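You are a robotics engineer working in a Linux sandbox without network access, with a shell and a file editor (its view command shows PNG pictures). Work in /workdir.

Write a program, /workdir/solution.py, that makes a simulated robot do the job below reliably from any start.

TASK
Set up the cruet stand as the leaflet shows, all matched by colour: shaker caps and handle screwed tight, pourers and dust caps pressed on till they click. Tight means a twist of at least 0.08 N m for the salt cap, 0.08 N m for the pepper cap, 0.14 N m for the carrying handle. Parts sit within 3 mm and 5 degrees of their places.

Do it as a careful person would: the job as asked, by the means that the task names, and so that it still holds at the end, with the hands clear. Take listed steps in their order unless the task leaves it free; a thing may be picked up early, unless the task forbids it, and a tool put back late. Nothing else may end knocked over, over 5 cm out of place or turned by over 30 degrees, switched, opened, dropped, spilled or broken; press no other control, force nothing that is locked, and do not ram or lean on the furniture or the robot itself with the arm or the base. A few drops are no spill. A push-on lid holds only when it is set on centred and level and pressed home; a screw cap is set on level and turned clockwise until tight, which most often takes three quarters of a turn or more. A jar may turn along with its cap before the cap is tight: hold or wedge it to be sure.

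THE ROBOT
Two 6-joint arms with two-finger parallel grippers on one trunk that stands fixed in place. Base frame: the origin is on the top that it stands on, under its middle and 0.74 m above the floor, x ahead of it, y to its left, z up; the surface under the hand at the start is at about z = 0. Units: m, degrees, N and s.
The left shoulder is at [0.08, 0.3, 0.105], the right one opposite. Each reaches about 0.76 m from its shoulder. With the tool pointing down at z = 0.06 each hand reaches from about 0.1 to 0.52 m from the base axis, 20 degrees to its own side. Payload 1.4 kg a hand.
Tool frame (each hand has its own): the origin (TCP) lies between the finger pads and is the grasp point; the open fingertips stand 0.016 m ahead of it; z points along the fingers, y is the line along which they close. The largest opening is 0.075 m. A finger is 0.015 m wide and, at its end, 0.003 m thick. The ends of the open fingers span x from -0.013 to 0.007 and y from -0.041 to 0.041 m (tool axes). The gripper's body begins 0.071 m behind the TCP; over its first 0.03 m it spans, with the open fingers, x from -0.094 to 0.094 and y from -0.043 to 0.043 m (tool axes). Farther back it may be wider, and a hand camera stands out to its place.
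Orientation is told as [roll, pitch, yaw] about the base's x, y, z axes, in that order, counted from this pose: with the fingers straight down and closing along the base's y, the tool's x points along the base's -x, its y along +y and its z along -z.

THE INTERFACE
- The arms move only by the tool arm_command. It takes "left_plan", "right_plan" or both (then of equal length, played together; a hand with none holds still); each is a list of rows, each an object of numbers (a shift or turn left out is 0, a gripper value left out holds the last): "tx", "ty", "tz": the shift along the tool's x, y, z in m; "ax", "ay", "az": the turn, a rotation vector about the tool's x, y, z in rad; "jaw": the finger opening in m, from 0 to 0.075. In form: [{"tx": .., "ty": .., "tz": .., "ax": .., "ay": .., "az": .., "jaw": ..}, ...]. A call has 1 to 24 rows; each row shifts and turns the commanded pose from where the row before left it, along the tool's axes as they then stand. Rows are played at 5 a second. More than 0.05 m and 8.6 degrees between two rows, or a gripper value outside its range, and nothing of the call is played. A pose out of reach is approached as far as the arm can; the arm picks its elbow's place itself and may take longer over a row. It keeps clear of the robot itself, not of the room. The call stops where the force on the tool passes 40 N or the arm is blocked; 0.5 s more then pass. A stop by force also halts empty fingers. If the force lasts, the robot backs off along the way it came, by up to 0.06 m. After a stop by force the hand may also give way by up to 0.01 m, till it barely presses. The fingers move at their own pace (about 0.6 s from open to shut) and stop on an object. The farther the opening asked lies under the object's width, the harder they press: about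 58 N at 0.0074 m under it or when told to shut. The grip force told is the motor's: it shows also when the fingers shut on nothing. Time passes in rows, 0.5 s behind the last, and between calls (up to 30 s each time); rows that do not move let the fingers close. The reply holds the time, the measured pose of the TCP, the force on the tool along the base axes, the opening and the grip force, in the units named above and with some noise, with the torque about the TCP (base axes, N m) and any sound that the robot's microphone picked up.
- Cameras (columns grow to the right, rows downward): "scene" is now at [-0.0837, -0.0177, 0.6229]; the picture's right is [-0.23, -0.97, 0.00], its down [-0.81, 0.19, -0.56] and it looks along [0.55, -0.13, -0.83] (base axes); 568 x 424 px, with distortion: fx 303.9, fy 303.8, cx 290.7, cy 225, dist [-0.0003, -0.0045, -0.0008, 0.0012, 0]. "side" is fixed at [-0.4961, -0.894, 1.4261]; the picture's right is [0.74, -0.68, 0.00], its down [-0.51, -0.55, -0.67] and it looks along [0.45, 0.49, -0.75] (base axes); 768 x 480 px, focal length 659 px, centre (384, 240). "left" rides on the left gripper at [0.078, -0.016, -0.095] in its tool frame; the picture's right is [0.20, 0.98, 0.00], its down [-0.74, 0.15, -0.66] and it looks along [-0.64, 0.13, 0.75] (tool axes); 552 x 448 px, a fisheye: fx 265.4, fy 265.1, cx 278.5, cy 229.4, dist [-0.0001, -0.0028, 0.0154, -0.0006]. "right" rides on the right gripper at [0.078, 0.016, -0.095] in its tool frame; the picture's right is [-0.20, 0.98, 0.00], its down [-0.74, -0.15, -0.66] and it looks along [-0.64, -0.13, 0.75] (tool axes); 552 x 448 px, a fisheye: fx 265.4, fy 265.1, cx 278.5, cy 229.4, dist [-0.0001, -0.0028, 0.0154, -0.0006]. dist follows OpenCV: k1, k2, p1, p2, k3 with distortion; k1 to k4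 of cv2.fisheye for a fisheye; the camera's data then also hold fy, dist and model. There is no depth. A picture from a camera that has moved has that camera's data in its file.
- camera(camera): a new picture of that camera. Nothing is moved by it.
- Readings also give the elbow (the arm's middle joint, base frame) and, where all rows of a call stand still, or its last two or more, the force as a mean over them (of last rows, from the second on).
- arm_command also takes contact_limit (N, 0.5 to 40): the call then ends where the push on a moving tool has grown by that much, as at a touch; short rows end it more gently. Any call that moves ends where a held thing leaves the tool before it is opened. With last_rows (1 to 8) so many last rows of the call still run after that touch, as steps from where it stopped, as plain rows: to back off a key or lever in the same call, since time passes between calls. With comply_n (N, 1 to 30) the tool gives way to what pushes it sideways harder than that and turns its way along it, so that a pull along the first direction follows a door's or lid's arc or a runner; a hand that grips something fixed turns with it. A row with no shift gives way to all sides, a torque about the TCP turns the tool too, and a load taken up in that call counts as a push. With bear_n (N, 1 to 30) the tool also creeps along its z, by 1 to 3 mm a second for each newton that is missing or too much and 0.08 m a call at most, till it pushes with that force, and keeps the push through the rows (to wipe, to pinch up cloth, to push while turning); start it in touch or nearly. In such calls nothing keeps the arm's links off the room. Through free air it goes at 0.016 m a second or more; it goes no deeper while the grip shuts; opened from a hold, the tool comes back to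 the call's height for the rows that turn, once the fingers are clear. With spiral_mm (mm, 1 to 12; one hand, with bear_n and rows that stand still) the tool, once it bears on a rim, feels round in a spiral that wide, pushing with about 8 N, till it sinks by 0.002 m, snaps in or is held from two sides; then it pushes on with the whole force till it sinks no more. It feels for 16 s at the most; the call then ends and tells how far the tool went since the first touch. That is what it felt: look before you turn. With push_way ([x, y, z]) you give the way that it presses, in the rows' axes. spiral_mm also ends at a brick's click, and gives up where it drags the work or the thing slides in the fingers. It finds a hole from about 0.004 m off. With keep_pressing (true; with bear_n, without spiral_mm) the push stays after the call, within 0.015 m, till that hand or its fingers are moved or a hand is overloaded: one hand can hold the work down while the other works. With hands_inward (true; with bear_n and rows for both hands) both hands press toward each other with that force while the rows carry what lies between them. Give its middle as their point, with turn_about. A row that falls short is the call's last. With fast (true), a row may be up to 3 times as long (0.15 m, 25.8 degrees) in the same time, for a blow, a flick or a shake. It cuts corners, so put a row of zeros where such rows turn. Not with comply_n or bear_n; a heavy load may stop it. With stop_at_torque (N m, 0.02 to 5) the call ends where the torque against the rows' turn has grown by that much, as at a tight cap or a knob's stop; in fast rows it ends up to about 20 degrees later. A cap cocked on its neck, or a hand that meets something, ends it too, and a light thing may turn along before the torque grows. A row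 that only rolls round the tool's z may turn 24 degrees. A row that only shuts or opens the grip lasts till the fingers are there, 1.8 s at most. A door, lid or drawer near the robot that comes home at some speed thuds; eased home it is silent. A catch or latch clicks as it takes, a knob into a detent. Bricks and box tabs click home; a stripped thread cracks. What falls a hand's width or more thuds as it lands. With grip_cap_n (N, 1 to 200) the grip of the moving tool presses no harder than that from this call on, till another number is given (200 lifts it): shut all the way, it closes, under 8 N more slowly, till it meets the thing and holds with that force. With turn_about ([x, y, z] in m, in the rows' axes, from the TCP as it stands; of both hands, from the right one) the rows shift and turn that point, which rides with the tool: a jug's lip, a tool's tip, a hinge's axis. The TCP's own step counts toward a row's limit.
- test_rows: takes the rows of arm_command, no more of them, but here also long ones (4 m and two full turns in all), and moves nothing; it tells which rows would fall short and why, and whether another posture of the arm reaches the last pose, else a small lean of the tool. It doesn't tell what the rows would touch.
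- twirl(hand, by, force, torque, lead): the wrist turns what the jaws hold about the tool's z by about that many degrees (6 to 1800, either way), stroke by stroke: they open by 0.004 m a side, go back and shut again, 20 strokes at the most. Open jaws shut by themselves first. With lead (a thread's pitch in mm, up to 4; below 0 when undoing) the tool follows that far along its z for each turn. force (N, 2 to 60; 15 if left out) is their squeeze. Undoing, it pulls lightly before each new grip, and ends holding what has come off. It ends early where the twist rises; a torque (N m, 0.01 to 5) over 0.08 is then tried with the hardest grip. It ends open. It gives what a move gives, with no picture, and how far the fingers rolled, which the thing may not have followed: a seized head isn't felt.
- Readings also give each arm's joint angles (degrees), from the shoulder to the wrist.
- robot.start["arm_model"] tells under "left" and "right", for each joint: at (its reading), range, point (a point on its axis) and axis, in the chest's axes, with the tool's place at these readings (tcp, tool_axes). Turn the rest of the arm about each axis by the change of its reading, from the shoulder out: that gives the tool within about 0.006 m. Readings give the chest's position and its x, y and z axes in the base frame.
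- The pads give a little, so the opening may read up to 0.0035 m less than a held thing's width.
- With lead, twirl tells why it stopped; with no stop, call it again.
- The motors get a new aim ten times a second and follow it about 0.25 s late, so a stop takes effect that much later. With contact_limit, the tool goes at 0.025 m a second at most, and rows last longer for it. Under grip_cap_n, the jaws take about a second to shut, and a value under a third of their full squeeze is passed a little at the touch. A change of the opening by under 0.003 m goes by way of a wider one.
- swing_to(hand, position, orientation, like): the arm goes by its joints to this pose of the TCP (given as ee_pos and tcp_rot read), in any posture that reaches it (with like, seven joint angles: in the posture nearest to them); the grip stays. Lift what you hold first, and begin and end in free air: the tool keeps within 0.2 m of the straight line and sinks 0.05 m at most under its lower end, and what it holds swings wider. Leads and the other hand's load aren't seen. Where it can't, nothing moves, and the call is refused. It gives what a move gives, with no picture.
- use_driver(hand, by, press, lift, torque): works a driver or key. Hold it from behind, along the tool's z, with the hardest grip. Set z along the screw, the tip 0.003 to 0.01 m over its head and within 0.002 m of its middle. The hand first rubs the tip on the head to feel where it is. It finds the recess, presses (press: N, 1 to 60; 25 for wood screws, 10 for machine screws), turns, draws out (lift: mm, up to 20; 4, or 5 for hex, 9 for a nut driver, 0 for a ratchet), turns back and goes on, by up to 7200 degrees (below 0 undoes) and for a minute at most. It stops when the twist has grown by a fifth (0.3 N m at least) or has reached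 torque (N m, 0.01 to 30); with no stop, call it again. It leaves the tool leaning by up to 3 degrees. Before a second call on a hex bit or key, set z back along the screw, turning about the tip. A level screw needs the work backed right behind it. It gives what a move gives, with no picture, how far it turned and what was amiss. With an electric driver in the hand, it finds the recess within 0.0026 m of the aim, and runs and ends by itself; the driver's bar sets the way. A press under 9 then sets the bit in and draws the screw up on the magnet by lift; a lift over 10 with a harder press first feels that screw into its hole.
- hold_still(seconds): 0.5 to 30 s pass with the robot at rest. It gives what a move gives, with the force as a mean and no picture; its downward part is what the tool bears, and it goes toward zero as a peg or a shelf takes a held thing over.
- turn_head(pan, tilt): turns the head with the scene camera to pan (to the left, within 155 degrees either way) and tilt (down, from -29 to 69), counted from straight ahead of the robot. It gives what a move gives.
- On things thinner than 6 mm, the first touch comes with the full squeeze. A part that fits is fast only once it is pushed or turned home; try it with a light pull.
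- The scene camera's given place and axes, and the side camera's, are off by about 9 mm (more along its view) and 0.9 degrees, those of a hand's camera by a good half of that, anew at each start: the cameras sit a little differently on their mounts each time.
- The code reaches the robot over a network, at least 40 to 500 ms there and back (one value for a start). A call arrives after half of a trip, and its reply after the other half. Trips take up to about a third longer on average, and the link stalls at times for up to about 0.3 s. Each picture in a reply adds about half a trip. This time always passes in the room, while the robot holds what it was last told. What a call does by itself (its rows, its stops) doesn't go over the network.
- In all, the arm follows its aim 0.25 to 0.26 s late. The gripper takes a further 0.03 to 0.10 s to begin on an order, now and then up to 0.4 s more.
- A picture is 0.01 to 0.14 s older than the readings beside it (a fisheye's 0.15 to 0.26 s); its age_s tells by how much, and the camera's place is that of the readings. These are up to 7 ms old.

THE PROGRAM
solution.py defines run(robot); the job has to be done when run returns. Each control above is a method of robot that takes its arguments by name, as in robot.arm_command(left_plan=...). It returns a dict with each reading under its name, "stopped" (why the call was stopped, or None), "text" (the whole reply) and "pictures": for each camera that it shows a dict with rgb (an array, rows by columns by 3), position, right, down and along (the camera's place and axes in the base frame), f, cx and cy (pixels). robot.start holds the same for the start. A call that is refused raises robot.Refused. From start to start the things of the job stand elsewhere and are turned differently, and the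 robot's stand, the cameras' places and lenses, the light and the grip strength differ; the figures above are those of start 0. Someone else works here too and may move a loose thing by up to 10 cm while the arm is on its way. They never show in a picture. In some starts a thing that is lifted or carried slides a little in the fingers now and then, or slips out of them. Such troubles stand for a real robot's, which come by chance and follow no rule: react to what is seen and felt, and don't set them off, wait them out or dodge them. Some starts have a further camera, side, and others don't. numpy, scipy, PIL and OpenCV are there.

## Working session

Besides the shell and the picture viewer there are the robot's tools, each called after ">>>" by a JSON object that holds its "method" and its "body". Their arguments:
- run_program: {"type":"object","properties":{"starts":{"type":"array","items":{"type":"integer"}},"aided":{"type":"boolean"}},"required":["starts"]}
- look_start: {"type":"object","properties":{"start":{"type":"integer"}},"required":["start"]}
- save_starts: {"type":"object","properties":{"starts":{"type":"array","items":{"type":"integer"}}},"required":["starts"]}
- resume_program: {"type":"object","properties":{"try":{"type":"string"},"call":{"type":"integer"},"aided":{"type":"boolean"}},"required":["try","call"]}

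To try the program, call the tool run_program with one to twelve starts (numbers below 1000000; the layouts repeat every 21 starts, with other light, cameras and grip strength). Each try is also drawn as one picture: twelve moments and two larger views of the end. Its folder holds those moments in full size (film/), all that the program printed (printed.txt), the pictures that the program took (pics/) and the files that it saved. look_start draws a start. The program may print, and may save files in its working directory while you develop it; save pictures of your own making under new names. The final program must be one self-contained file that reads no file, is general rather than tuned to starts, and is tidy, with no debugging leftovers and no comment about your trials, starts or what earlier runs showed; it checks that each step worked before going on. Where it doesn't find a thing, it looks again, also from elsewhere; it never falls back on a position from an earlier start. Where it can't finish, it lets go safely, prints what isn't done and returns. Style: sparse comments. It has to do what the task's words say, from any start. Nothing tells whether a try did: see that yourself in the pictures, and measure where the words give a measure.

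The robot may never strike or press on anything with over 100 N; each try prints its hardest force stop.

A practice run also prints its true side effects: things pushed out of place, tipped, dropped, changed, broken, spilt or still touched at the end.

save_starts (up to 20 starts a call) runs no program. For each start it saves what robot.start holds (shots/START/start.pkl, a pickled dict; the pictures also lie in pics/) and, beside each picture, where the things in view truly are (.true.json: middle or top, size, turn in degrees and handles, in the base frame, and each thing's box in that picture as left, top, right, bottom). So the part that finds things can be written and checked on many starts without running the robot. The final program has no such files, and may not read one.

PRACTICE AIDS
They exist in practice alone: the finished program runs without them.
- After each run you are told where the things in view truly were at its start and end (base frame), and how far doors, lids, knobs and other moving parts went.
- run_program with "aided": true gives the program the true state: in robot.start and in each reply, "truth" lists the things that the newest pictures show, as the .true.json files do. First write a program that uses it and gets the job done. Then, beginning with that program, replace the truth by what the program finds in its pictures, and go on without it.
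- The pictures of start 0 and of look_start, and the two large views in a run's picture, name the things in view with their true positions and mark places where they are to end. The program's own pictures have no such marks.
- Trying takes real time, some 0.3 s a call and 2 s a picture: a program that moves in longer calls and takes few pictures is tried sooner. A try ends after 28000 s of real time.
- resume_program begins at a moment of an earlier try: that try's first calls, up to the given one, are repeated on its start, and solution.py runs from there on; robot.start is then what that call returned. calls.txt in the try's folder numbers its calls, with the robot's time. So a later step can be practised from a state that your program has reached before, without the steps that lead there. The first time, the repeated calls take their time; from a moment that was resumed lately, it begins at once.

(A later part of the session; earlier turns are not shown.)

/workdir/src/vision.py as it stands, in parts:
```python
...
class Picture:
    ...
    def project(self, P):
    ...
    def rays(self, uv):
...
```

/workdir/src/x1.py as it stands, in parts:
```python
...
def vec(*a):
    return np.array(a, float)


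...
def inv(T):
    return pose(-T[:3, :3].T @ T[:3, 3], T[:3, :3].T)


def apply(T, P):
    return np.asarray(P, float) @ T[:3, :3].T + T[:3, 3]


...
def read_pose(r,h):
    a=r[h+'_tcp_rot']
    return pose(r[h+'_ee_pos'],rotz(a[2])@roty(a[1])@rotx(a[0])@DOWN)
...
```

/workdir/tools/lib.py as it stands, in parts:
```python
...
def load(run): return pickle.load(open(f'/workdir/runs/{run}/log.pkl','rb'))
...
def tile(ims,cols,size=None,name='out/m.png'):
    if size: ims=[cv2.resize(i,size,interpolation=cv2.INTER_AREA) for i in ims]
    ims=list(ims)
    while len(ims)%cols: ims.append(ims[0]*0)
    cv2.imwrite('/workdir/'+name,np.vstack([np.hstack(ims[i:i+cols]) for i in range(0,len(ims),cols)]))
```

```bash
cd /workdir && cat src/vision.py && sed -n '/^class W/,$p' src/x1.py
```

```text
from scipy.spatial import ConvexHull


class Picture:
    def __init__(self, data):
        self.rgb = np.ascontiguousarray(data['rgb'][:, :, :3]).astype(np.float32)
        self.smooth = cv2.GaussianBlur(self.rgb, (0, 0), 0.7)
        self.size = vec(self.rgb.shape[1], self.rgb.shape[0])
        self.focal = vec(data['f'], data.get('fy', data['f']))
        self.centre = vec(data['cx'], data['cy']) - 0.5
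        self.dist = np.r_[data.get('dist', []), np.zeros(5)][:5]
        self.fisheye = data.get('model') == 'fisheye'
        self.given = pose(data['position'], square_up(np.array([data['right'], data['down'], data['along']]).T))

    def project(self, P):
        x, y, z, d = P[..., 0], P[..., 1], P[..., 2], self.dist
        if self.fisheye:
            r = np.hypot(x, y) + 1e-12
            t = np.arctan2(r, z)
            s = np.minimum(t * t, 2.0)
            k = t * (1 + s * (d[0] + s * (d[1] + s * (d[2] + s * d[3])))) / r
            a, b = x * k, y * k
        else:
            z = np.maximum(z, 1e-4)
            x, y = x / z, y / z
            s = np.minimum(x * x + y * y, 4.0)
            k = 1 + s * (d[0] + s * (d[1] + s * d[4]))
            a = x * k + 2 * d[2] * x * y + d[3] * (s + 2 * x * x)
            b = y * k + d[2] * (s + 2 * y * y) + 2 * d[3] * x * y
        return np.stack([a, b], -1) * self.focal + self.centre

    def rays(self, uv):
        goal = (np.asarray(uv, float) - self.centre) / self.focal
        m = goal.copy()
        for _ in range(6):
            r = np.linalg.norm(m, axis=-1, keepdims=True) + 1e-12
            P = np.concatenate([m * np.sin(r) / r, np.cos(r)] if self.fisheye else [m, np.ones_like(r)], -1)
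            m = m + goal - (self.project(P) - self.centre) / self.focal
        return unit(P)

    def covers(self, uv, margin=4):
        ok = np.all((uv > margin) & (uv < self.size - 1 - margin), -1)
        if self.fisheye:
            ok &= np.linalg.norm(uv - self.centre, axis=-1) < 1.06 * self.focal[0] - margin
        return ok

    def sample(self, uv, image=None):
        m = uv.reshape(len(uv), -1, 2).astype(np.float32)
        out = cv2.remap(self.smooth if image is None else image, m, None, cv2.INTER_LINEAR, borderMode=cv2.BORDER_REPLICATE)
        return out.reshape(uv.shape[:-1] + out.shape[2:])


def circle(r, z, n=32):
    a = np.arange(n) * 2 * np.pi / n
    return np.c_[r * np.cos(a), r * np.sin(a), np.full(n, z)]


def rectangle(hx, hy, z, at=(0, 0), corner=0.0):
    out = []
    for k, (sx, sy) in enumerate(((1, 1), (-1, 1), (-1, -1), (1, -1))):
        for a in np.radians(90 * k + np.linspace(0, 90, 4 if corner else 1)):
            out.append([at[0] + sx * (hx - corner) + corner * np.cos(a), at[1] + sy * (hy - corner) + corner * np.sin(a), z])
    return np.array(out)


class Shape:
    """Convex solids, which give outlines and hide what lies behind them, and lines drawn on them."""

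    def __init__(self):
        self.solids, self.edges, self.corners = [], np.zeros((0, 14)), np.zeros((0, 3))

    def solid(self, *rings, weight=1.0, crease=0.0):
        P = np.vstack(rings)
        hull = ConvexHull(P)
        self.solids.append((np.unique(hull.equations.round(7), axis=0), P.mean(0), np.linalg.norm(P - P.mean(0), axis=1).max()))
        self.corners = np.vstack([self.corners, P[hull.vertices]])
        rows = []
        for i, face in enumerate(hull.simplices):
            for k, j in enumerate(hull.neighbors[i]):
                a, b = hull.equations[i, :3], hull.equations[j, :3]
                if i < j and a @ b < 0.99999 and weight:
                    rows.append(np.r_[P[face[k - 1]], P[face[k - 2]], a, b, weight, crease * (a @ b < 0.75)])
        self.edges = np.vstack([self.edges] + rows)
        return self

    def lines(self, P, facing=UP, weight=1.0, closed=True):
        Q = np.roll(P, -1, 0)
        rows = [np.r_[a, b, facing, facing, 0, weight] for a, b in zip(P, Q)]
        self.edges = np.vstack([self.edges] + (rows if closed else rows[:-1]))
        return self

    def outline(self, eye, step):
        """Points on the edges that show from eye, with their directions and weights."""
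        E = self.edges
        view = unit(eye - (E[:, :3] + E[:, 3:6]) / 2)
        f1, f2 = np.sum(view * E[:, 6:9], 1), np.sum(view * E[:, 9:12], 1)
        w = np.where(f1 * f2 < 0, E[:, 12], np.where(np.minimum(f1, f2) > 0.12, E[:, 13], 0))
        E, w, view = E[w > 0], w[w > 0], view[w > 0]
        d = E[:, 3:6] - E[:, :3]
        ends = np.cumsum(np.linalg.norm(np.cross(d, view), axis=1))
        if not len(ends):
            return np.zeros((0, 3)), np.zeros((0, 3)), np.zeros(0)
        s = np.arange(step / 2, ends[-1], step)
        i = np.searchsorted(ends, s)
        starts = np.r_[0, ends[:-1]]
        P = E[i, :3] + d[i] * ((s - starts[i]) / (ends[i] - starts[i]))[:, None]
        keep = ~self.hides(eye, P, -0.00025)
        return P[keep], unit(d[i])[keep], w[i][keep]

    def hides(self, eye, P, grow=0.0):
        hidden = np.zeros(len(P), bool)
        D = P - eye
        length = np.linalg.norm(D, axis=1)
        for planes, middle, radius in self.solids:
            t = np.clip(D @ (middle - eye) / length ** 2, 0, 1)
            near = np.flatnonzero((np.linalg.norm(eye + D * t[:, None] - middle, axis=1) < radius + max(grow, 0)) & ~hidden)
            if len(near):
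                rate = D[near] @ planes[:, :3].T
                t = (grow - planes[:, :3] @ eye - planes[:, 3]) / np.where(np.abs(rate) < 1e-12, 1e-12, rate)
                enter = np.maximum(np.where(rate < 0, t, -np.inf).max(1), 0)
                hidden[near] = enter < np.minimum(np.where(rate >= 0, t, np.inf).min(1), 1)
        return hidden


def image_normals(picture, P, D):
    uv = picture.project(P)
    t = unit(picture.project(P + 1e-4 * D) - uv)
    return uv, np.stack([-t[..., 1], t[..., 0]], -1)


def edge_profile(picture, uv, n, reach):
    """Colour gradient along each normal, in half-pixel steps from -reach to reach."""
    s = np.arange(-2 * reach - 1, 2 * reach + 2) / 2
    line = uv[:, None] + n[:, None] * s[None, :, None]
    t = np.stack([n[:, 1], -n[:, 0]], -1)[:, None]
    c = (picture.sample(line) + picture.sample(line + t) + picture.sample(line - t)) / 3
    g = (c[:, 2:] - c[:, :-2]) / np.sqrt(c[:, 1:-1].mean(-1, keepdims=True) / 100 + 0.25)
    return s[1:-1], np.sqrt(np.mean(g * g, -1))


def edge_peaks(picture, uv, n, reach, count=4):
    """Offsets and strengths of the strongest edges along each normal."""
    s, g = edge_profile(picture, uv, n, reach)
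    a, b, c = g[:, :-2], g[:, 1:-1], g[:, 2:]
    strength = np.where((b > a) & (b >= c), b, 0)
    offset = s[1:-1] + 0.25 * (a - c) / np.minimum(a - 2 * b + c, -1e-6)
    best = np.argsort(-strength, 1)[:, :count]
    return np.take_along_axis(offset, best, 1), np.take_along_axis(strength, best, 1)


def coarse_shift(picture, uv, n, w, reach):
    """The shift of the whole outline in the picture that lays it on the most edges."""
    gx, gy = [cv2.Sobel(cv2.GaussianBlur(picture.rgb, (0, 0), 1.3), -1, *d, scale=1 / 8) for d in ((1, 0), (0, 1))]
    shifts = np.mgrid[-reach:reach + 1:2, -reach:reach + 1:2].reshape(2, -1).T
    at = uv[:, None] + shifts
    g = picture.sample(at, gx) * n[:, None, :1] + picture.sample(at, gy) * n[:, None, 1:]
    g = np.sqrt(np.mean(g * g, -1))
    score = w @ (g / (g + 4))
    return shifts[np.argmax(score)]
class W:
    def __init__(s,robot):
        s.robot=robot; s.last=robot.start; LOG.append(('start',{},robot.start,None))
        chest=pose(robot.start['chest position'],np.array(robot.start['chest axes']).T)
        s.ch={h:Chain(robot.start['arm_model'][h],chest) for h in('left','right')}
        s.cmd={h:read_pose(s.last,h) for h in s.ch}
        s.truth={t['name']:t for t in robot.start.get('truth',[])}
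    def call(s,name,**k):
        r=getattr(s.robot,name)(**k)
        if 'left_ee_pos' in r: s.last=r
        LOG.append((name,k,r,dict(s.cmd)))
        return r
    def rows(s,A,B,step=0.04,ang=8):
        rv=logm(A[:3,:3].T@B[:3,:3]); d=B[:3,3]-A[:3,3]
        n=int(max(1,np.ceil(np.linalg.norm(d)/step),np.ceil(np.degrees(np.linalg.norm(rv))/ang)))
        out=[];R=A[:3,:3]
        for i in range(n):
            t=R.T@d/n
            out.append(dict(zip(('tx','ty','tz','ax','ay','az'),map(float,np.r_[t,rv/n]))))
            R=R@expm(rv/n)
        return out
    def go(s,h,T,hold=0,**k):
        q,m=s.ch[h].ik(T)
        if m<1:
            print('unreachable',h,T[:3,3],m,np.degrees(q).round()); return False
        rows=s.rows(s.cmd[h],T)+[{}]*hold
        s.cmd[h]=T
        for i in range(0,len(rows),24):
            r=s.call('arm_command',**{h+'_plan':rows[i:i+24]},**k)
        if r['stopped']: print('STOP',r['stopped'])
        return True
    def look(s,h,p,yaw,lean):
        for l in range(int(lean),70,3):
            T=tool_pose(p,yaw,l)
            if s.ch[h].ik(T)[1]>4: break
        return s.go(h,T,hold=2)
    def cam(s,c): return s.call('camera',camera=c)
def save():
    pickle.dump(LOG,open('log.pkl','wb'))
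def torpy(T):
    R=T[:3,:3]@DOWN
    return [float(np.degrees(a)) for a in (np.arctan2(R[2,1],R[2,2]),-np.arcsin(R[2,0]),np.arctan2(R[1,0],R[0,0]))]
def swing(w,h,T):
    w.cmd[h]=T
    r=w.call('swing_to',hand=h,position=[float(v) for v in T[:3,3]],orientation=torpy(T))
    print('swing',T[:3,3],torpy(T),r[h+'_ee_pos'],r[h+'_tcp_rot'],r['time_s'],r['stopped'],r['text'][-200:] if 0 else '')
    return r
def path(w,h,Ts,**k):
    rows=[]
    for T in Ts:
        rows+=w.rows(w.cmd[h],T); w.cmd[h]=T
    return w.call('arm_command',**{h+'_plan':rows},**k)
```

```bash
cd /workdir && cat tools/lib.py tools/fitlib.py tools/sheet.py tools/crop.py tools/a2.py
```

```text
import sys,pickle,json
for f in('geo','vision'): exec(open(f'/workdir/src/{f}.py').read())
from scipy.optimize import least_squares
np.set_printoptions(suppress=True,linewidth=200,precision=3)
def read_pose(r,h):
    a=r[h+'_tcp_rot']
    return pose(r[h+'_ee_pos'],rotz(a[2])@roty(a[1])@rotx(a[0])@DOWN)
def twist(x): return pose(x[:3],expm(x[3:6]))
def load(run): return pickle.load(open(f'/workdir/runs/{run}/log.pkl','rb'))
def draw(pic,sets,scale=3,box=None,flip=None):
    im=pic.rgb[:,:,::-1]; im=(255*(im/255)**0.75).astype(np.uint8)
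    im=cv2.resize(im,None,fx=scale,fy=scale,interpolation=cv2.INTER_CUBIC)
    for uv,col in sets:
        for p in uv:
            if np.all(np.abs(p)<5000): cv2.circle(im,(int((p[0]+.5)*scale*16-8),int((p[1]+.5)*scale*16-8)),14,col,-1,cv2.LINE_AA,4)
    if box is not None:
        b=[int(max(0,v*scale)) for v in box]; im=im[b[1]:b[3],b[0]:b[2]]
    return im[::-1,::-1].copy() if (pic.fisheye if flip is None else flip) else im
def tile(ims,cols,size=None,name='out/m.png'):
    if size: ims=[cv2.resize(i,size,interpolation=cv2.INTER_AREA) for i in ims]
    ims=list(ims)
    while len(ims)%cols: ims.append(ims[0]*0)
    cv2.imwrite('/workdir/'+name,np.vstack([np.hstack(ims[i:i+cols]) for i in range(0,len(ims),cols)]))
exec(open('/workdir/tools/lib.py').read())
def gmask(hand):
    import os
    f=f'/workdir/out/mask_{hand}.npy'
    if not os.path.exists(f):
        L=load('004_start0'); S=np.array([e[2]['pictures'][hand]['rgb'].max(2) for e in L[:112] if hand in e[2].get('pictures',{})])
        m=(np.percentile(S,93,axis=0)<105).astype(np.uint8); m[:200]=0
        n,lab=cv2.connectedComponents(cv2.morphologyEx(m,cv2.MORPH_OPEN,np.ones((3,3))))
        m=(np.percentile(S,93,axis=0)<105).astype(np.uint8); m=cv2.dilate(m,np.ones((9,9)))
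        np.save(f,m)
    return np.load(f)
def points(pic,Tc,scene,k,mask=None,step=3):
    sh,To=scene[k]; eye=apply(inv(To),Tc[:3,3]); d=np.linalg.norm(eye-sh.corners.mean(0))
    P,D,w=sh.outline(eye,step*d/pic.focal[0])
    Pw=apply(To,P); keep=np.ones(len(P),bool)
    for j,(s2,T2) in scene.items():
        if j!=k: keep&=~s2.hides(apply(inv(T2),Tc[:3,3]),apply(inv(T2),Pw),0.001)
    Pc=apply(inv(Tc),Pw); uv=pic.project(Pc); keep&=pic.covers(uv)&(Pc[:,2]>0)
    if mask is not None and len(P): keep&=pic.sample(uv[:,None],mask.astype(np.float32))[:,0]<0.5
    return P[keep],D[keep],w[keep]
def pick(off,st,pred,sig):
    sc=st/(st+6)*np.exp(-0.5*((off-pred[:,None])/sig)**2); j=sc.argmax(1); i=np.arange(len(j))
    return off[i,j],sc[i,j]
def fitcam(pic,Tc,scene,keys,mask,reaches=(16,8,4,3),coarse=0):
    def gather():
        A=[];B=[];W=[]
        for k in keys:
            P,D,w=points(pic,Tc,scene,k,mask); To=scene[k][1]; A.append(apply(To,P)); B.append(D@To[:3,:3].T); W.append(w)
        return np.vstack(A),np.vstack(B),np.concatenate(W)
    if coarse:
        P,D,w=gather()
        if len(P)<30: return None
        uv,n=image_normals(pic,apply(inv(Tc),P),D@Tc[:3,:3]); s=coarse_shift(pic,uv,n,w,coarse)
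        a,b=pic.rays(uv.mean(0)),pic.rays(uv.mean(0)+s); Tc=Tc@pose(R=expm(np.cross(b,a)))
    for reach in reaches:
        P,D,w=gather()
        if len(P)<30: return None
        Pc=apply(inv(Tc),P); uv,n=image_normals(pic,Pc,D@Tc[:3,:3]); off,st=edge_peaks(pic,uv,n,reach)
        J=np.stack([np.sum((pic.project(apply(inv(twist(e*1e-5)),Pc))-uv)*n,1)/1e-5 for e in np.eye(6)],1)
        x=np.zeros(6)
        for sig in np.geomspace(reach/2,max(0.6,reach/8),6):
            o,c=pick(off,st,J@x,sig); c=c*w
            H=J.T@(J*c[:,None]); x=np.linalg.solve(H+np.diag([1e4]*3+[3e2]*3)*(reach/4)**2*0.3,J.T@(c*o))
        Tc=Tc@twist(x)
    r=o-J@x
    return Tc,H,c.sum()/w.sum(),np.sqrt(np.sum(c*r*r)/c.sum()),len(P)
def base_shape(g):
    h,cx,cy,ca,sx,sy,sa=g
    s=Shape().solid(rectangle(.075,.1,0),rectangle(.075,.1,h),crease=1)
    for sg in(1,-1):
        s.lines(rectangle(ca,ca,h,(cx,sg*cy))); s.lines(rectangle(sa,sa,h,(sx,sg*sy)))
    return s
def bottle(a,h1,h2,h3,r,ri,c=0.003):
    s=Shape().solid(rectangle(a,a,0,corner=c),rectangle(a,a,h1,corner=c),circle(r,h2))
    s.solid(circle(r,h2),circle(r,h3),crease=0.7).lines(circle(ri,h3),weight=0.7)
    return s
def cyl(r,h): return Shape().solid(circle(r,0),circle(r,h),crease=0.5)
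def truepose(t): return pose([*t['centre'][:2],t['foot_top_z'][0]],rotz(t['yaw']))
def fitshape(views,make,g,key,scene,free_pose=True,reaches=(6,4,3,2,2),names=None):
    """views: (pic,Tc,mask); optimises the shape numbers and x,y,yaw"""
    g=np.array(g,float); To=scene[key][1]
    for reach in reaches:
        scene[key]=(make(g),To); Js=[];Os=[];Ss=[];Ws=[]
        pert=[make(g+1e-4*e) for e in np.eye(len(g))]
        for pic,Tc,mask in views:
            P,D,w=points(pic,Tc,scene,key,mask,2)
            if len(P)<8: continue
            M=inv(Tc)@To; uv,n=image_normals(pic,apply(M,P),D@M[:3,:3].T); off,st=edge_peaks(pic,uv,n,reach)
            cols=[]; eye=inv(M)[:3,3]; d=np.linalg.norm(eye-P.mean(0))
            from scipy.spatial import cKDTree
            for s2 in pert:
                P2,D2,_=s2.outline(eye,0.3*d/pic.focal[0]); u2,n2=image_normals(pic,apply(M,P2),D2@M[:3,:3].T)
                j=cKDTree(u2).query(uv)[1]; cs=np.sum(n2[j]*n,1)
                cols.append(np.clip(np.where(np.abs(cs)>0.97,np.sum((u2[j]-uv)*n2[j],1)/np.where(np.abs(cs)>0.5,cs,1),0)/1e-4,-600/d,600/d))
            for e in np.eye(6)[[0,1,5]]: cols.append(np.sum((pic.project(apply(M@twist(e*1e-5),P))-uv)*n,1)/1e-5*free_pose)
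            Js.append(np.stack(cols,1));Os.append(off);Ss.append(st);Ws.append(w)
        J,off,st,w=np.vstack(Js),np.vstack(Os),np.vstack(Ss),np.concatenate(Ws); x=np.zeros(J.shape[1])
        for sig in np.geomspace(reach/2,max(0.6,reach/6),6):
            o,c=pick(off,st,J@x,sig); c=c*w; H=J.T@(J*c[:,None])+np.diag([1e6]*(len(g)+2)+[1e3]); x=np.linalg.solve(H,J.T@(c*o))
        g=g+x[:len(g)]; To=To@twist(np.r_[x[-3:-1],0,0,0,x[-1]])
    r=o-J@x; scene[key]=(make(g),To)
    print(key,(g*1000).round(2),'at',(To[:3,3]*1000).round(1),'yaw %.1f'%np.degrees(np.arctan2(To[1,0],To[0,0])),'rms %.2f q %.2f n %d'%(np.sqrt(np.sum(c*r*r)/c.sum()),c.sum()/w.sum(),len(r)))
    return g
def overlay(pic,Tc,scene,keys,mask=None,**k):
    sets=[]
    for key in keys:
        P,D,w=points(pic,Tc,scene,key,mask); sets.append((pic.project(apply(inv(Tc)@scene[key][1],P)),(255,0,255)))
    return draw(pic,sets,**k)
import pickle,sys,numpy as np,cv2
def pics(run):
    L=pickle.load(open(f'/workdir/runs/{run}/log.pkl','rb'))
    out=[]
    for i,e in enumerate(L):
        for c,p in e[2].get('pictures',{}).items(): out.append((i,c,p))
    return L,out
def sheet(items,cols=4,scale=0.8,name='out/m.png',flip=True):
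    ims=[]
    for lab,im in items:
        im=cv2.resize(im,(int(552*scale),int(448*scale)),interpolation=cv2.INTER_AREA if scale<1 else cv2.INTER_CUBIC)
        im=np.ascontiguousarray(im[:,:,::-1]); cv2.putText(im,str(lab),(4,18),0,0.6,(255,255,255),2); ims.append(im)
    while len(ims)%cols: ims.append(ims[0]*0)
    cv2.imwrite('/workdir/'+name,np.vstack([np.hstack(ims[i:i+cols]) for i in range(0,len(ims),cols)]))
if __name__=='__main__':
    L,P=pics(sys.argv[1]); a,b=int(sys.argv[2]),int(sys.argv[3])
    cols=int(sys.argv[4]) if len(sys.argv)>4 else 5; sc=float(sys.argv[5]) if len(sys.argv)>5 else 0.7
    sheet([(f'{i}{c[0]}',p['rgb'][::-1,::-1] if c in('left','right') else p['rgb']) for i,c,p in P if a<=i<=b],cols,sc)
import sys; sys.path.insert(0,'/workdir/tools')
from sheet import *
def crops(run,specs,cols=4,size=440,gamma=0.7,name='out/m.png'):
    L,P=pics(run); D={(i):p for i,c,p in P}; ims=[]
    for i,x,y,r in specs:
        im=D[i]['rgb'][::-1,::-1] if D[i].get('model')=='fisheye' else D[i]['rgb']
        im=cv2.getRectSubPix(np.ascontiguousarray(im),(2*r,2*r),(x-.5,y-.5))
        im=cv2.resize(im,(size,size),interpolation=cv2.INTER_CUBIC)
        im=(255*(im/255.)**gamma).astype(np.uint8)[:,:,::-1].copy(); cv2.putText(im,str(i),(4,18),0,0.6,(255,255,255),2); ims.append(im)
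    while len(ims)%cols: ims.append(ims[0]*0)
    cv2.imwrite('/workdir/'+name,np.vstack([np.hstack(ims[i:i+cols]) for i in range(0,len(ims),cols)]))
if __name__=='__main__':
    crops('004_start0',[(34,278,265,45),(36,283,240,50),(74,284,258,45),(18,272,265,30),(12,295,268,45),(18,410,385,55),(24,262,313,55),(28,290,318,80),(80,272,100,45),(80,277,245,30),(88,490,330,55),(84,280,245,50),(46,260,385,70),(48,275,262,35),(48,155,262,60),(94,310,355,70)])
import pickle,json,glob,numpy as np,cv2
D={}
for s in range(40):
    T={}
    for f in glob.glob(f'shots/{s}/pics/*.true.json'):
        for t in json.load(open(f))['things']: T[t['name']]=t
    D[s]=T
for n in ['cruet base','cruet leaflet','carrying handle','oil pourer','vinegar pourer']:
    print(n)
    for s in range(40):
        t=D[s].get(n)
        if n in('cruet base','cruet leaflet','oil pourer','vinegar pourer') and s>22: break
        print('  ',s,t and (t['centre'],t['yaw'],t['tilt'],t['foot_top_z']))
for n in ['oil cruet','vinegar cruet','salt shaker','pepper shaker','oil dust cap','vinegar dust cap','salt cap','pepper cap']:
    C=np.array([D[s][n]['centre']+[D[s][n]['tilt']] for s in D if n in D[s]])
    print(n,len(C),C.min(0),C.max(0))
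print({n for s in D for n in D[s]})
print('-----')
for s in range(21):
    b=D[s]['cruet base']['centre']
    print(s,'base',b[:2],' | '.join(f"{n[:9]} {D[s][n]['centre']} t{D[s][n]['tilt']}" for n in ['salt cap','pepper cap']))
for s in range(21):
    b=D[s]['cruet base']['centre']
    print(s,' | '.join(f"{n[:9]} {D[s][n]['centre'][:2]} {D[s][n]['yaw']:.0f}" for n in ['oil cruet','vinegar cruet','salt shaker','pepper shaker','oil dust cap','vinegar dust cap']))
```

View /workdir/start0/pics/000_scene.png

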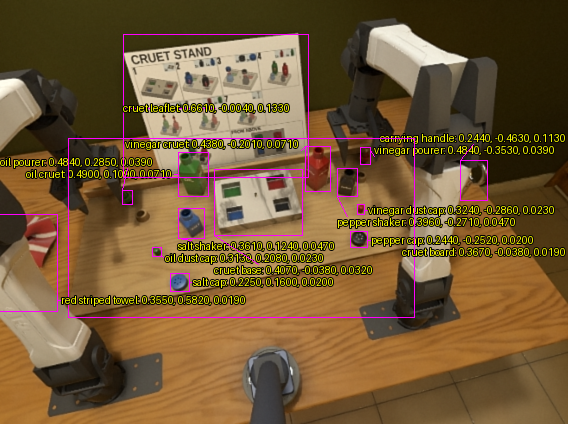

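```bash
cd /workdir && cat tools/b2.py && cat tools/b4.py && cat tools/b6.py && head -c 1500 shots/0/pics/000_scene.true.json && python -c "
import pickle
s=pickle.load(open('shots/0/start.pkl','rb'))
print(s['arm_model'])
print(s['text'][:1500])
"
```

```text
exec(open('/workdir/tools/fitlib.py').read())
L=load('004_start0'); T={t['name']:t for t in L[0][2]['truth']}
gb=[0.028,0.037,0.058,0.0235,-0.04,0.058,0.0195]; gc=[.023,.085,.102,.118,.012,.009]; gs=[.019,.044,.056,.07,.014,.011]
scene={'base':(base_shape(gb),pose([.407,-.038,.012]))}
for k in('oil cruet','vinegar cruet'): scene[k]=(bottle(*gc),truepose(T[k]))
for k in('salt shaker','pepper shaker'): scene[k]=(bottle(*gs),truepose(T[k]))
for k in('oil dust cap','vinegar dust cap'): scene[k]=(cyl(.0075,.021),truepose(T[k]))
scene['salt cap']=(cyl(.0175,.016),truepose(T['salt cap']))
V={}
for i,e in enumerate(L):
    if 0<i and e[0]=='camera' and e[1]['camera']!='scene':
        h=e[1]['camera']; pic=Picture(e[2]['pictures'][h]); V[i]=[pic,pic.given,gmask(h),h]
for it in range(4):
    for i,v in V.items():
        r=fitcam(v[0],v[1],scene,list(scene),v[2],*([(16,10,6,4,3),30] if it==0 else [(6,3,2)]))
        if r: v[1]=r[0]; v[4:]=r[1:]
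    good=[v[:3] for i,v in V.items() if len(v)>4 and v[5]>0.4 and i<112]
    print(it,len(good),len(V))
    gb=fitshape(good,base_shape,gb,'base',scene,False)
    for k in('oil cruet','vinegar cruet'): gc=fitshape(good,lambda g:bottle(*g),gc,k,scene)
    for k in('salt shaker','pepper shaker'): gs=fitshape(good,lambda g:bottle(*g),gs,k,scene)
    for k in('oil dust cap','vinegar dust cap'): fitshape(good,lambda g:cyl(*g),[.0075,.021],k,scene)
    fitshape(good,lambda g:cyl(*g),[.0175,.016],'salt cap',scene)
for i,v in V.items():
    if len(v)>4 and i<112:
        E=inv(v[0].given)@v[1]; print(i,v[3],((v[1]-v[0].given)[:3,3]*1000).round(1),np.degrees(logm(v[1][:3,:3]@v[0].given[:3,:3].T)).round(2),'q %.2f rms %.2f n %d'%tuple(v[5:]))
pickle.dump(({i:(v[1],v[3],*v[4:]) for i,v in V.items()},{k:s[1] for k,s in scene.items()}),open('out/b2.pkl','wb'))
tile([overlay(V[i][0],V[i][1],scene,list(scene),V[i][2],scale=2) for i in(24,44,70,92)],2,(883,717))
exec(open('/workdir/tools/fitlib.py').read())
L=load('004_start0'); V,S=pickle.load(open('out/b2.pkl','rb')); st=L[0][2]
chest=pose(st['chest position'],np.array(st['chest axes']).T)
for h in('left',):
    ch=Chain(st['arm_model'][h],chest)
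    for i,e in enumerate(L):
        if 'left_ee_pos' in e[2]: last=e[2]
        if i in V and V[i][1]==h and len(V[i])>2 and V[i][3]>0.42 and V[i][5]>350 and (i<112 or i%3==0):
            g=Picture(e[2]['pictures'][h]).given; M=read_pose(last,h); M0=inv(M)@g
            q=ch.ik(M,np.radians(last[h+'_joint angles'])[ch.JOINTS])[0]
            qt=ch.ik(V[i][0]@inv(M0),q)[0]; C=e[3][h]
            Tt=V[i][0]@inv(M0)
            print(i,np.degrees(q).round(0),'dq',np.degrees(qt-q).round(2),'tcp err',((Tt-M)[:3,3]*1000).round(1),'| cmd-meas',((C-M)[:3,3]*1000).round(1),np.degrees(logm(C[:3,:3]@M[:3,:3].T)).round(1))
exec(open('/workdir/tools/fitlib.py').read())
def readq(ch,r,h):
    q0=np.radians(r[h+'_joint angles'])[ch.JOINTS]; F,J=ch.jacobian(q0); M=read_pose(r,h)
    e=np.r_[M[:3,3]-F[:3,3],logm(M[:3,:3]@F[:3,:3].T)]; W=1/np.array([1e-4]*3+[7e-4]*3)
    A=np.vstack([J*W[:,None],np.eye(6)/5e-4]); return q0+np.linalg.lstsq(A,np.r_[e*W,np.zeros(6)],rcond=None)[0]
if __name__=='__main__':
  for run in('005_start0','005_start1'):
    L=load(run); st=L[0][2]; h='right'
    ch=Chain(st['arm_model'][h],pose(st['chest position'],np.array(st['chest axes']).T)); S={}; m=None
    for e in L:
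        if e[0]=='mark': m=e[1]['m']; S[m]=[]
        elif m and e[0]=='arm_command':
            q=readq(ch,e[2],h); qc=ch.ik(e[3][h],q)[0]; J=ch.jacobian(q)[1]
            S[m].append((np.degrees(qc),np.degrees(q),(read_pose(e[2],h)-e[3][h])[:3,3]*1000,J.T@np.r_[e[2].get(h+'_mean force',e[2][h+'_wrist_force']),e[2][h+'_torque']]))
    for m,D in S.items():
        qc,q,p,tau=[np.array(a) for a in zip(*D)]
        if m=='ramp':
            if run[-1]=='0':
              for n in range(1,len(q),1): print(' | '.join('%5.2f %5.2f %4.1f'%(q[n,j]-q[n-1,j],qc[n,j]-q[n,j],tau[n,j]) for j in range(6)))
        else: print(m,'mean',(qc-q).mean(0),'std',(qc-q).std(0),'pos',p.mean(0),p.std(0))
{"time_s": 0.0, "things": [{"name": "oil cruet", "centre": [0.49, 0.109, 0.071], "size": [0.046, 0.046, 0.118], "yaw": 72.0, "tilt": 0, "foot_top_z": [0.012, 0.13], "box": [178, 152, 208, 196]}, {"name": "vinegar cruet", "centre": [0.438, -0.201, 0.071], "size": [0.046, 0.046, 0.118], "yaw": 30.0, "tilt": 0, "foot_top_z": [0.012, 0.13], "box": [305, 146, 330, 191]}, {"name": "salt shaker", "centre": [0.361, 0.124, 0.047], "size": [0.038, 0.038, 0.07], "yaw": -57.0, "tilt": 0, "foot_top_z": [0.012, 0.082], "box": [178, 208, 204, 238]}, {"name": "pepper shaker", "centre": [0.396, -0.271, 0.047], "size": [0.038, 0.038, 0.07], "yaw": 63.0, "tilt": 0, "foot_top_z": [0.012, 0.082], "box": [337, 168, 357, 196]}, {"name": "oil pourer", "centre": [0.484, 0.285, 0.039], "size": [0.026, 0.026, 0.054], "yaw": -79.0, "tilt": 0, "foot_top_z": [0.012, 0.066], "box": [122, 190, 132, 204]}, {"name": "oil dust cap", "centre": [0.313, 0.208, 0.023], "size": [0.015, 0.015, 0.021], "yaw": 167.0, "tilt": 0, "foot_top_z": [0.012, 0.033], "box": [152, 247, 161, 256]}, {"name": "vinegar pourer", "centre": [0.484, -0.353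, 0.039], "size": [0.026, 0.026, 0.054], "yaw": -62.0, "tilt": 0, "foot_top_z": [0.012, 0.066], "box": [360, 147, 370, 164]}, {"name": "vinegar dust cap", "centre": [0.324, -0.286, 0.023], "size": [0.015, 0.015, 0.021], "yaw": 16.0, "tilt": 0, "foot_top_z": [0.012, 0.033], "box": [357, 204, 364, 214]}, {"name": "salt cap", "centre": [0.225, 0.16, 0.02], "size": [0.035, 0.035, 0.016], "{'left': {'at': [0.63, 25.12, 0.0, 76.61, 78.78, 89.02, 0.89], 'range': [[-148.0, 173.0], [-88.0, 118.0], [0.0, 0.0], [2.0, 175.0], [-88.0, 88.0], [2.0, 178.0], [-118.0, 118.0]], 'point': [[0.06, 0.3, -0.0409], [0.08, 0.2998, 0.0], [0.08, 0.2998, 0.0], [0.1921, 0.2985, 0.2391], [0.4441, 0.2958, 0.248], [0.483, 0.2954, 0.1736], [0.4432, 0.2952, 0.1387]], 'axis': [[0.0, 0.0, -1.0], [0.011, 0.9999, 0.0], [0.0, 0.0, 0.0], [0.011, 0.9999, 0.0], [0.011, 0.9999, 0.0], [0.9999, -0.011, -0.009], [0.0092, 0.0171, 0.9998]], 'slides': [False, False, False, False, False, False, False], 'tcp': [0.398, 0.2928, 0.0081], 'tool_axes': [[-0.9999, -0.0047, 0.0092], [-0.0048, 0.9998, -0.017], [-0.0092, -0.0171, -0.9998]]}, 'right': {'at': [0.56, 25.95, 0.0, 73.6, 81.42, 89.24, 0.89], 'range': [[-148.0, 173.0], [-88.0, 118.0], [0.0, 0.0], [2.0, 175.0], [-88.0, 88.0], [2.0, 178.0], [-118.0, 118.0]], 'point': [[0.06, -0.3, -0.0409], [0.08, -0.2998, 0.0], [0.08, -0.2998, 0.0], [0.1955, -0.2987, 0.2374], [0.4471, -0.2962, 0.256], [0.4853, -0.2959, 0.1813], [0.4452, -0.2958, 0.1467]], 'axis': [[0.0, 0.0, 1.0], [-0.0097, 1.0, 0.0], [0.0, 0.0, 0.0], [-0.0097, 1.0, 0.0], [-0.0097, 1.0, 0.0], [-0.9998, -0.0097, 0.017], [-0.0171, 0.013, -0.9998]], 'slides': [False, False, False, False, False, False, False], 'tcp': [0.399, -0.2938, 0.0165], 'tool_axes': [[-0.9998, 0.0058, 0.0172], [0.006, 0.9999, 0.0129], [-0.0171, 0.013,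 -0.9998]]}}
time_s: 0.0
left_ee_pos: [0.3979, 0.2928, 0.1133]
left_tcp_rot: [-1.0, 0.5, 0.3]
left_wrist_force: [0.2, -0.4, 0.1]
left_torque: [0.01, 0.0, 0.01]
left_width: 0.0751
left_gripper_force: 0.1
left_joint angles: [0.6, 25.1, 0.0, 76.6, 78.8, 89.0, 0.9]
left_elbow: [0.192, 0.299, 0.3441]
right_ee_pos: [0.3991, -0.2937, 0.1215]
right_tcp_rot: [0.7, 1.0, -0.3]
right_wrist_force: [-0.5, 0.0, -0.2]
right_torque: [0.01, 0.01, -0.04]
right_width: 0.0751
right_gripper_force: 0.1
right_joint angles: [0.6, 25.9, 0.0, 73.6, 81.4, 89.2, 0.9]
right_elbow: [0.196, -0.299, 0.3421]
chest position: [-0.0002, 0.0001, 0.105]
chest axes: [[1.0, 0.0, 0.0], [0.0, 1.0, 0.0], [0.0, 0.0, 1.0]]
head pan, tilt: [-13.1, 55.9]
```

```bash
cd /workdir && cat > tools/c1.py <<'EOF'
exec(open('/workdir/tools/fitlib.py').read())
L=load('006_start0')
ims=[]
for i in (25,29,35):
    p=L[i][2]['pictures']; p=list(p.values())[0]; pic=Picture(p)
    im=(255*(pic.rgb[:,:,::-1]/255)**0.5).astype(np.uint8)
    im=cv2.resize(im[180:448,60:520],None,fx=2,fy=2,interpolation=cv2.INTER_CUBIC)
    ims.append(im)
p=list(L[8][2]['pictures'].values())[0]; pic=Picture(p)
im=(255*(pic.rgb[:,:,::-1]/255)**0.5).astype(np.uint8)
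ims.append(cv2.resize(im[180:448,60:520],None,fx=2,fy=2,interpolation=cv2.INTER_CUBIC))
tile(ims,2)
EOF
python tools/c1.py
```

```text
(no output)
```

View /workdir/out/m.png

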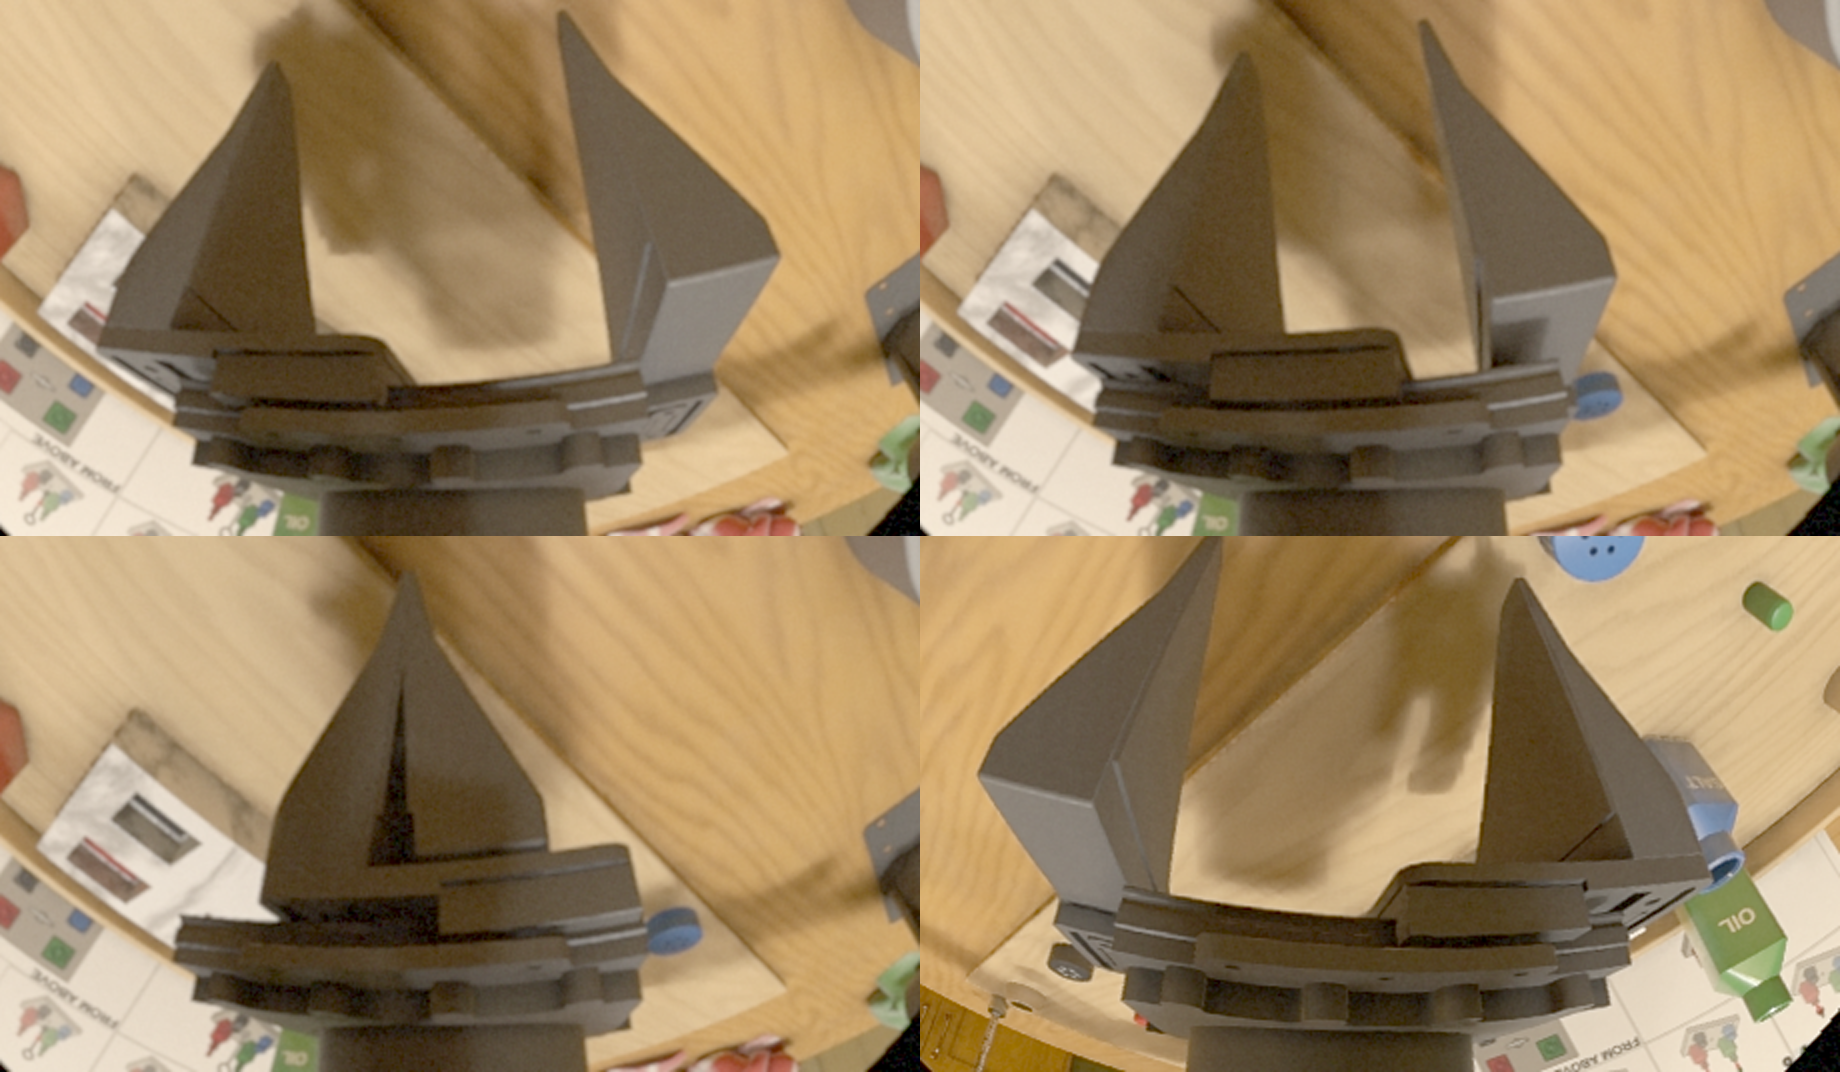

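```bash
cd /workdir && cat > tools/c2.py <<'EOF'
exec(open('/workdir/tools/fitlib.py').read())
L=load('006_start0')
def view(i):
    h,p=list(L[i][2]['pictures'].items())[0]; pic=Picture(p)
    r=[e[2] for e in L[:i] if 'left_width' in e[2]][-1]
    return pic,inv(read_pose(r,h))@pic.given,r[h+'_width']
V=[view(i) for i in(25,29,35)]
print([v[2] for v in V]); print(V[0][1])
def tri(pts,sg):
    A=np.zeros((3,3));b=np.zeros(3);R=[]
    for (pic,M,w),p in zip(V,pts):
        if p is None: continue
        d=M[:3,:3]@pic.rays(vec(60+p[0]/2-.25,180+p[1]/2-.25)); o=M[:3,3]-vec(0,sg*w/2,0); Q=np.eye(3)-np.outer(d,d); A+=Q;b+=Q@o;R.append((Q,o))
    x=np.linalg.solve(A,b); return (x*1000).round(1),[round(np.linalg.norm(Q@(x-o))*1000,2) for Q,o in R]
for n,p,s in [('tip+',[(562,11),(504,20),(412,36)],1),('A+',[(778,258),(695,275),(548,314)],1),('B+',[(668,281),(572,297),(412,326)],1),('C+',[(765,220),(686,238),(541,264)],1),('D+',[(610,78),(543,82),(436,96)],1),
  ('tip-',[(274,62),(324,53),(405,38)],-1),('root-out',[(98,345),(153,357),(262,366)],-1),('C-',[(118,285),(178,272),(281,266)],-1),('B-',[(173,329),(242,334),(370,329)],-1),('rack-',[(215,352),(293,352),(440,347)],-1)]:
    print(n,*tri(p,s))
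pic,M,w=V[0]
for P in [(0,0,0),(0,.0375,.016),(0,-.0375,.016),(-.044,0,-.071),(0,0,-.071)]:
    print(P,(pic.project(apply(inv(M),vec(*P)))-[60,180])*2)
EOF
python tools/c2.py; python tools/sheet.py 006_start0 41 60 4 0.8
```

```text
[0.0751, 0.045, 0.0]
[[-0.203 -0.739 -0.643  0.078]
 [ 0.979 -0.153 -0.133  0.017]
 [ 0.    -0.656  0.755 -0.095]
 [ 0.     0.     0.     1.   ]]
tip+ [ 7.4 -4.4 13.2] [np.float64(0.27), np.float64(0.46), np.float64(0.22)]
A+ [  6.   18.  -60.4] [np.float64(0.44), np.float64(0.94), np.float64(1.07)]
B+ [  9.2  -1.4 -61.6] [np.float64(0.58), np.float64(0.89), np.float64(1.02)]
C+ [  7.2  18.  -53.5] [np.float64(0.41), np.float64(0.62), np.float64(0.24)]
D+ [  5.6   1.4 -10.2] [np.float64(1.18), np.float64(0.55), np.float64(0.8)]
tip- [ 3.  -7.7 19.4] [np.float64(0.06), np.float64(0.01), np.float64(0.06)]
root-out [  5.1 -27.2 -66.7] [np.float64(0.86), np.float64(0.38), np.float64(0.56)]
C- [  9.4 -23.7 -52.2] [np.float64(1.92), np.float64(0.84), np.float64(1.22)]
B- [  5.4  -9.2 -61.3] [np.float64(0.13), np.float64(0.33), np.float64(0.22)]
rack- [  6.7   2.  -65.5] [np.float64(0.33), np.float64(0.33), np.float64(0.15)]
(0, 0, 0) [434.725  89.129]
(0, 0.0375, 0.016) [578.888  26.249]
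(0, -0.0375, 0.016) [300.044  72.851]
(-0.044, 0, -0.071) [475.191 448.619]
(0, 0, -0.071) [433.803 396.499]
```

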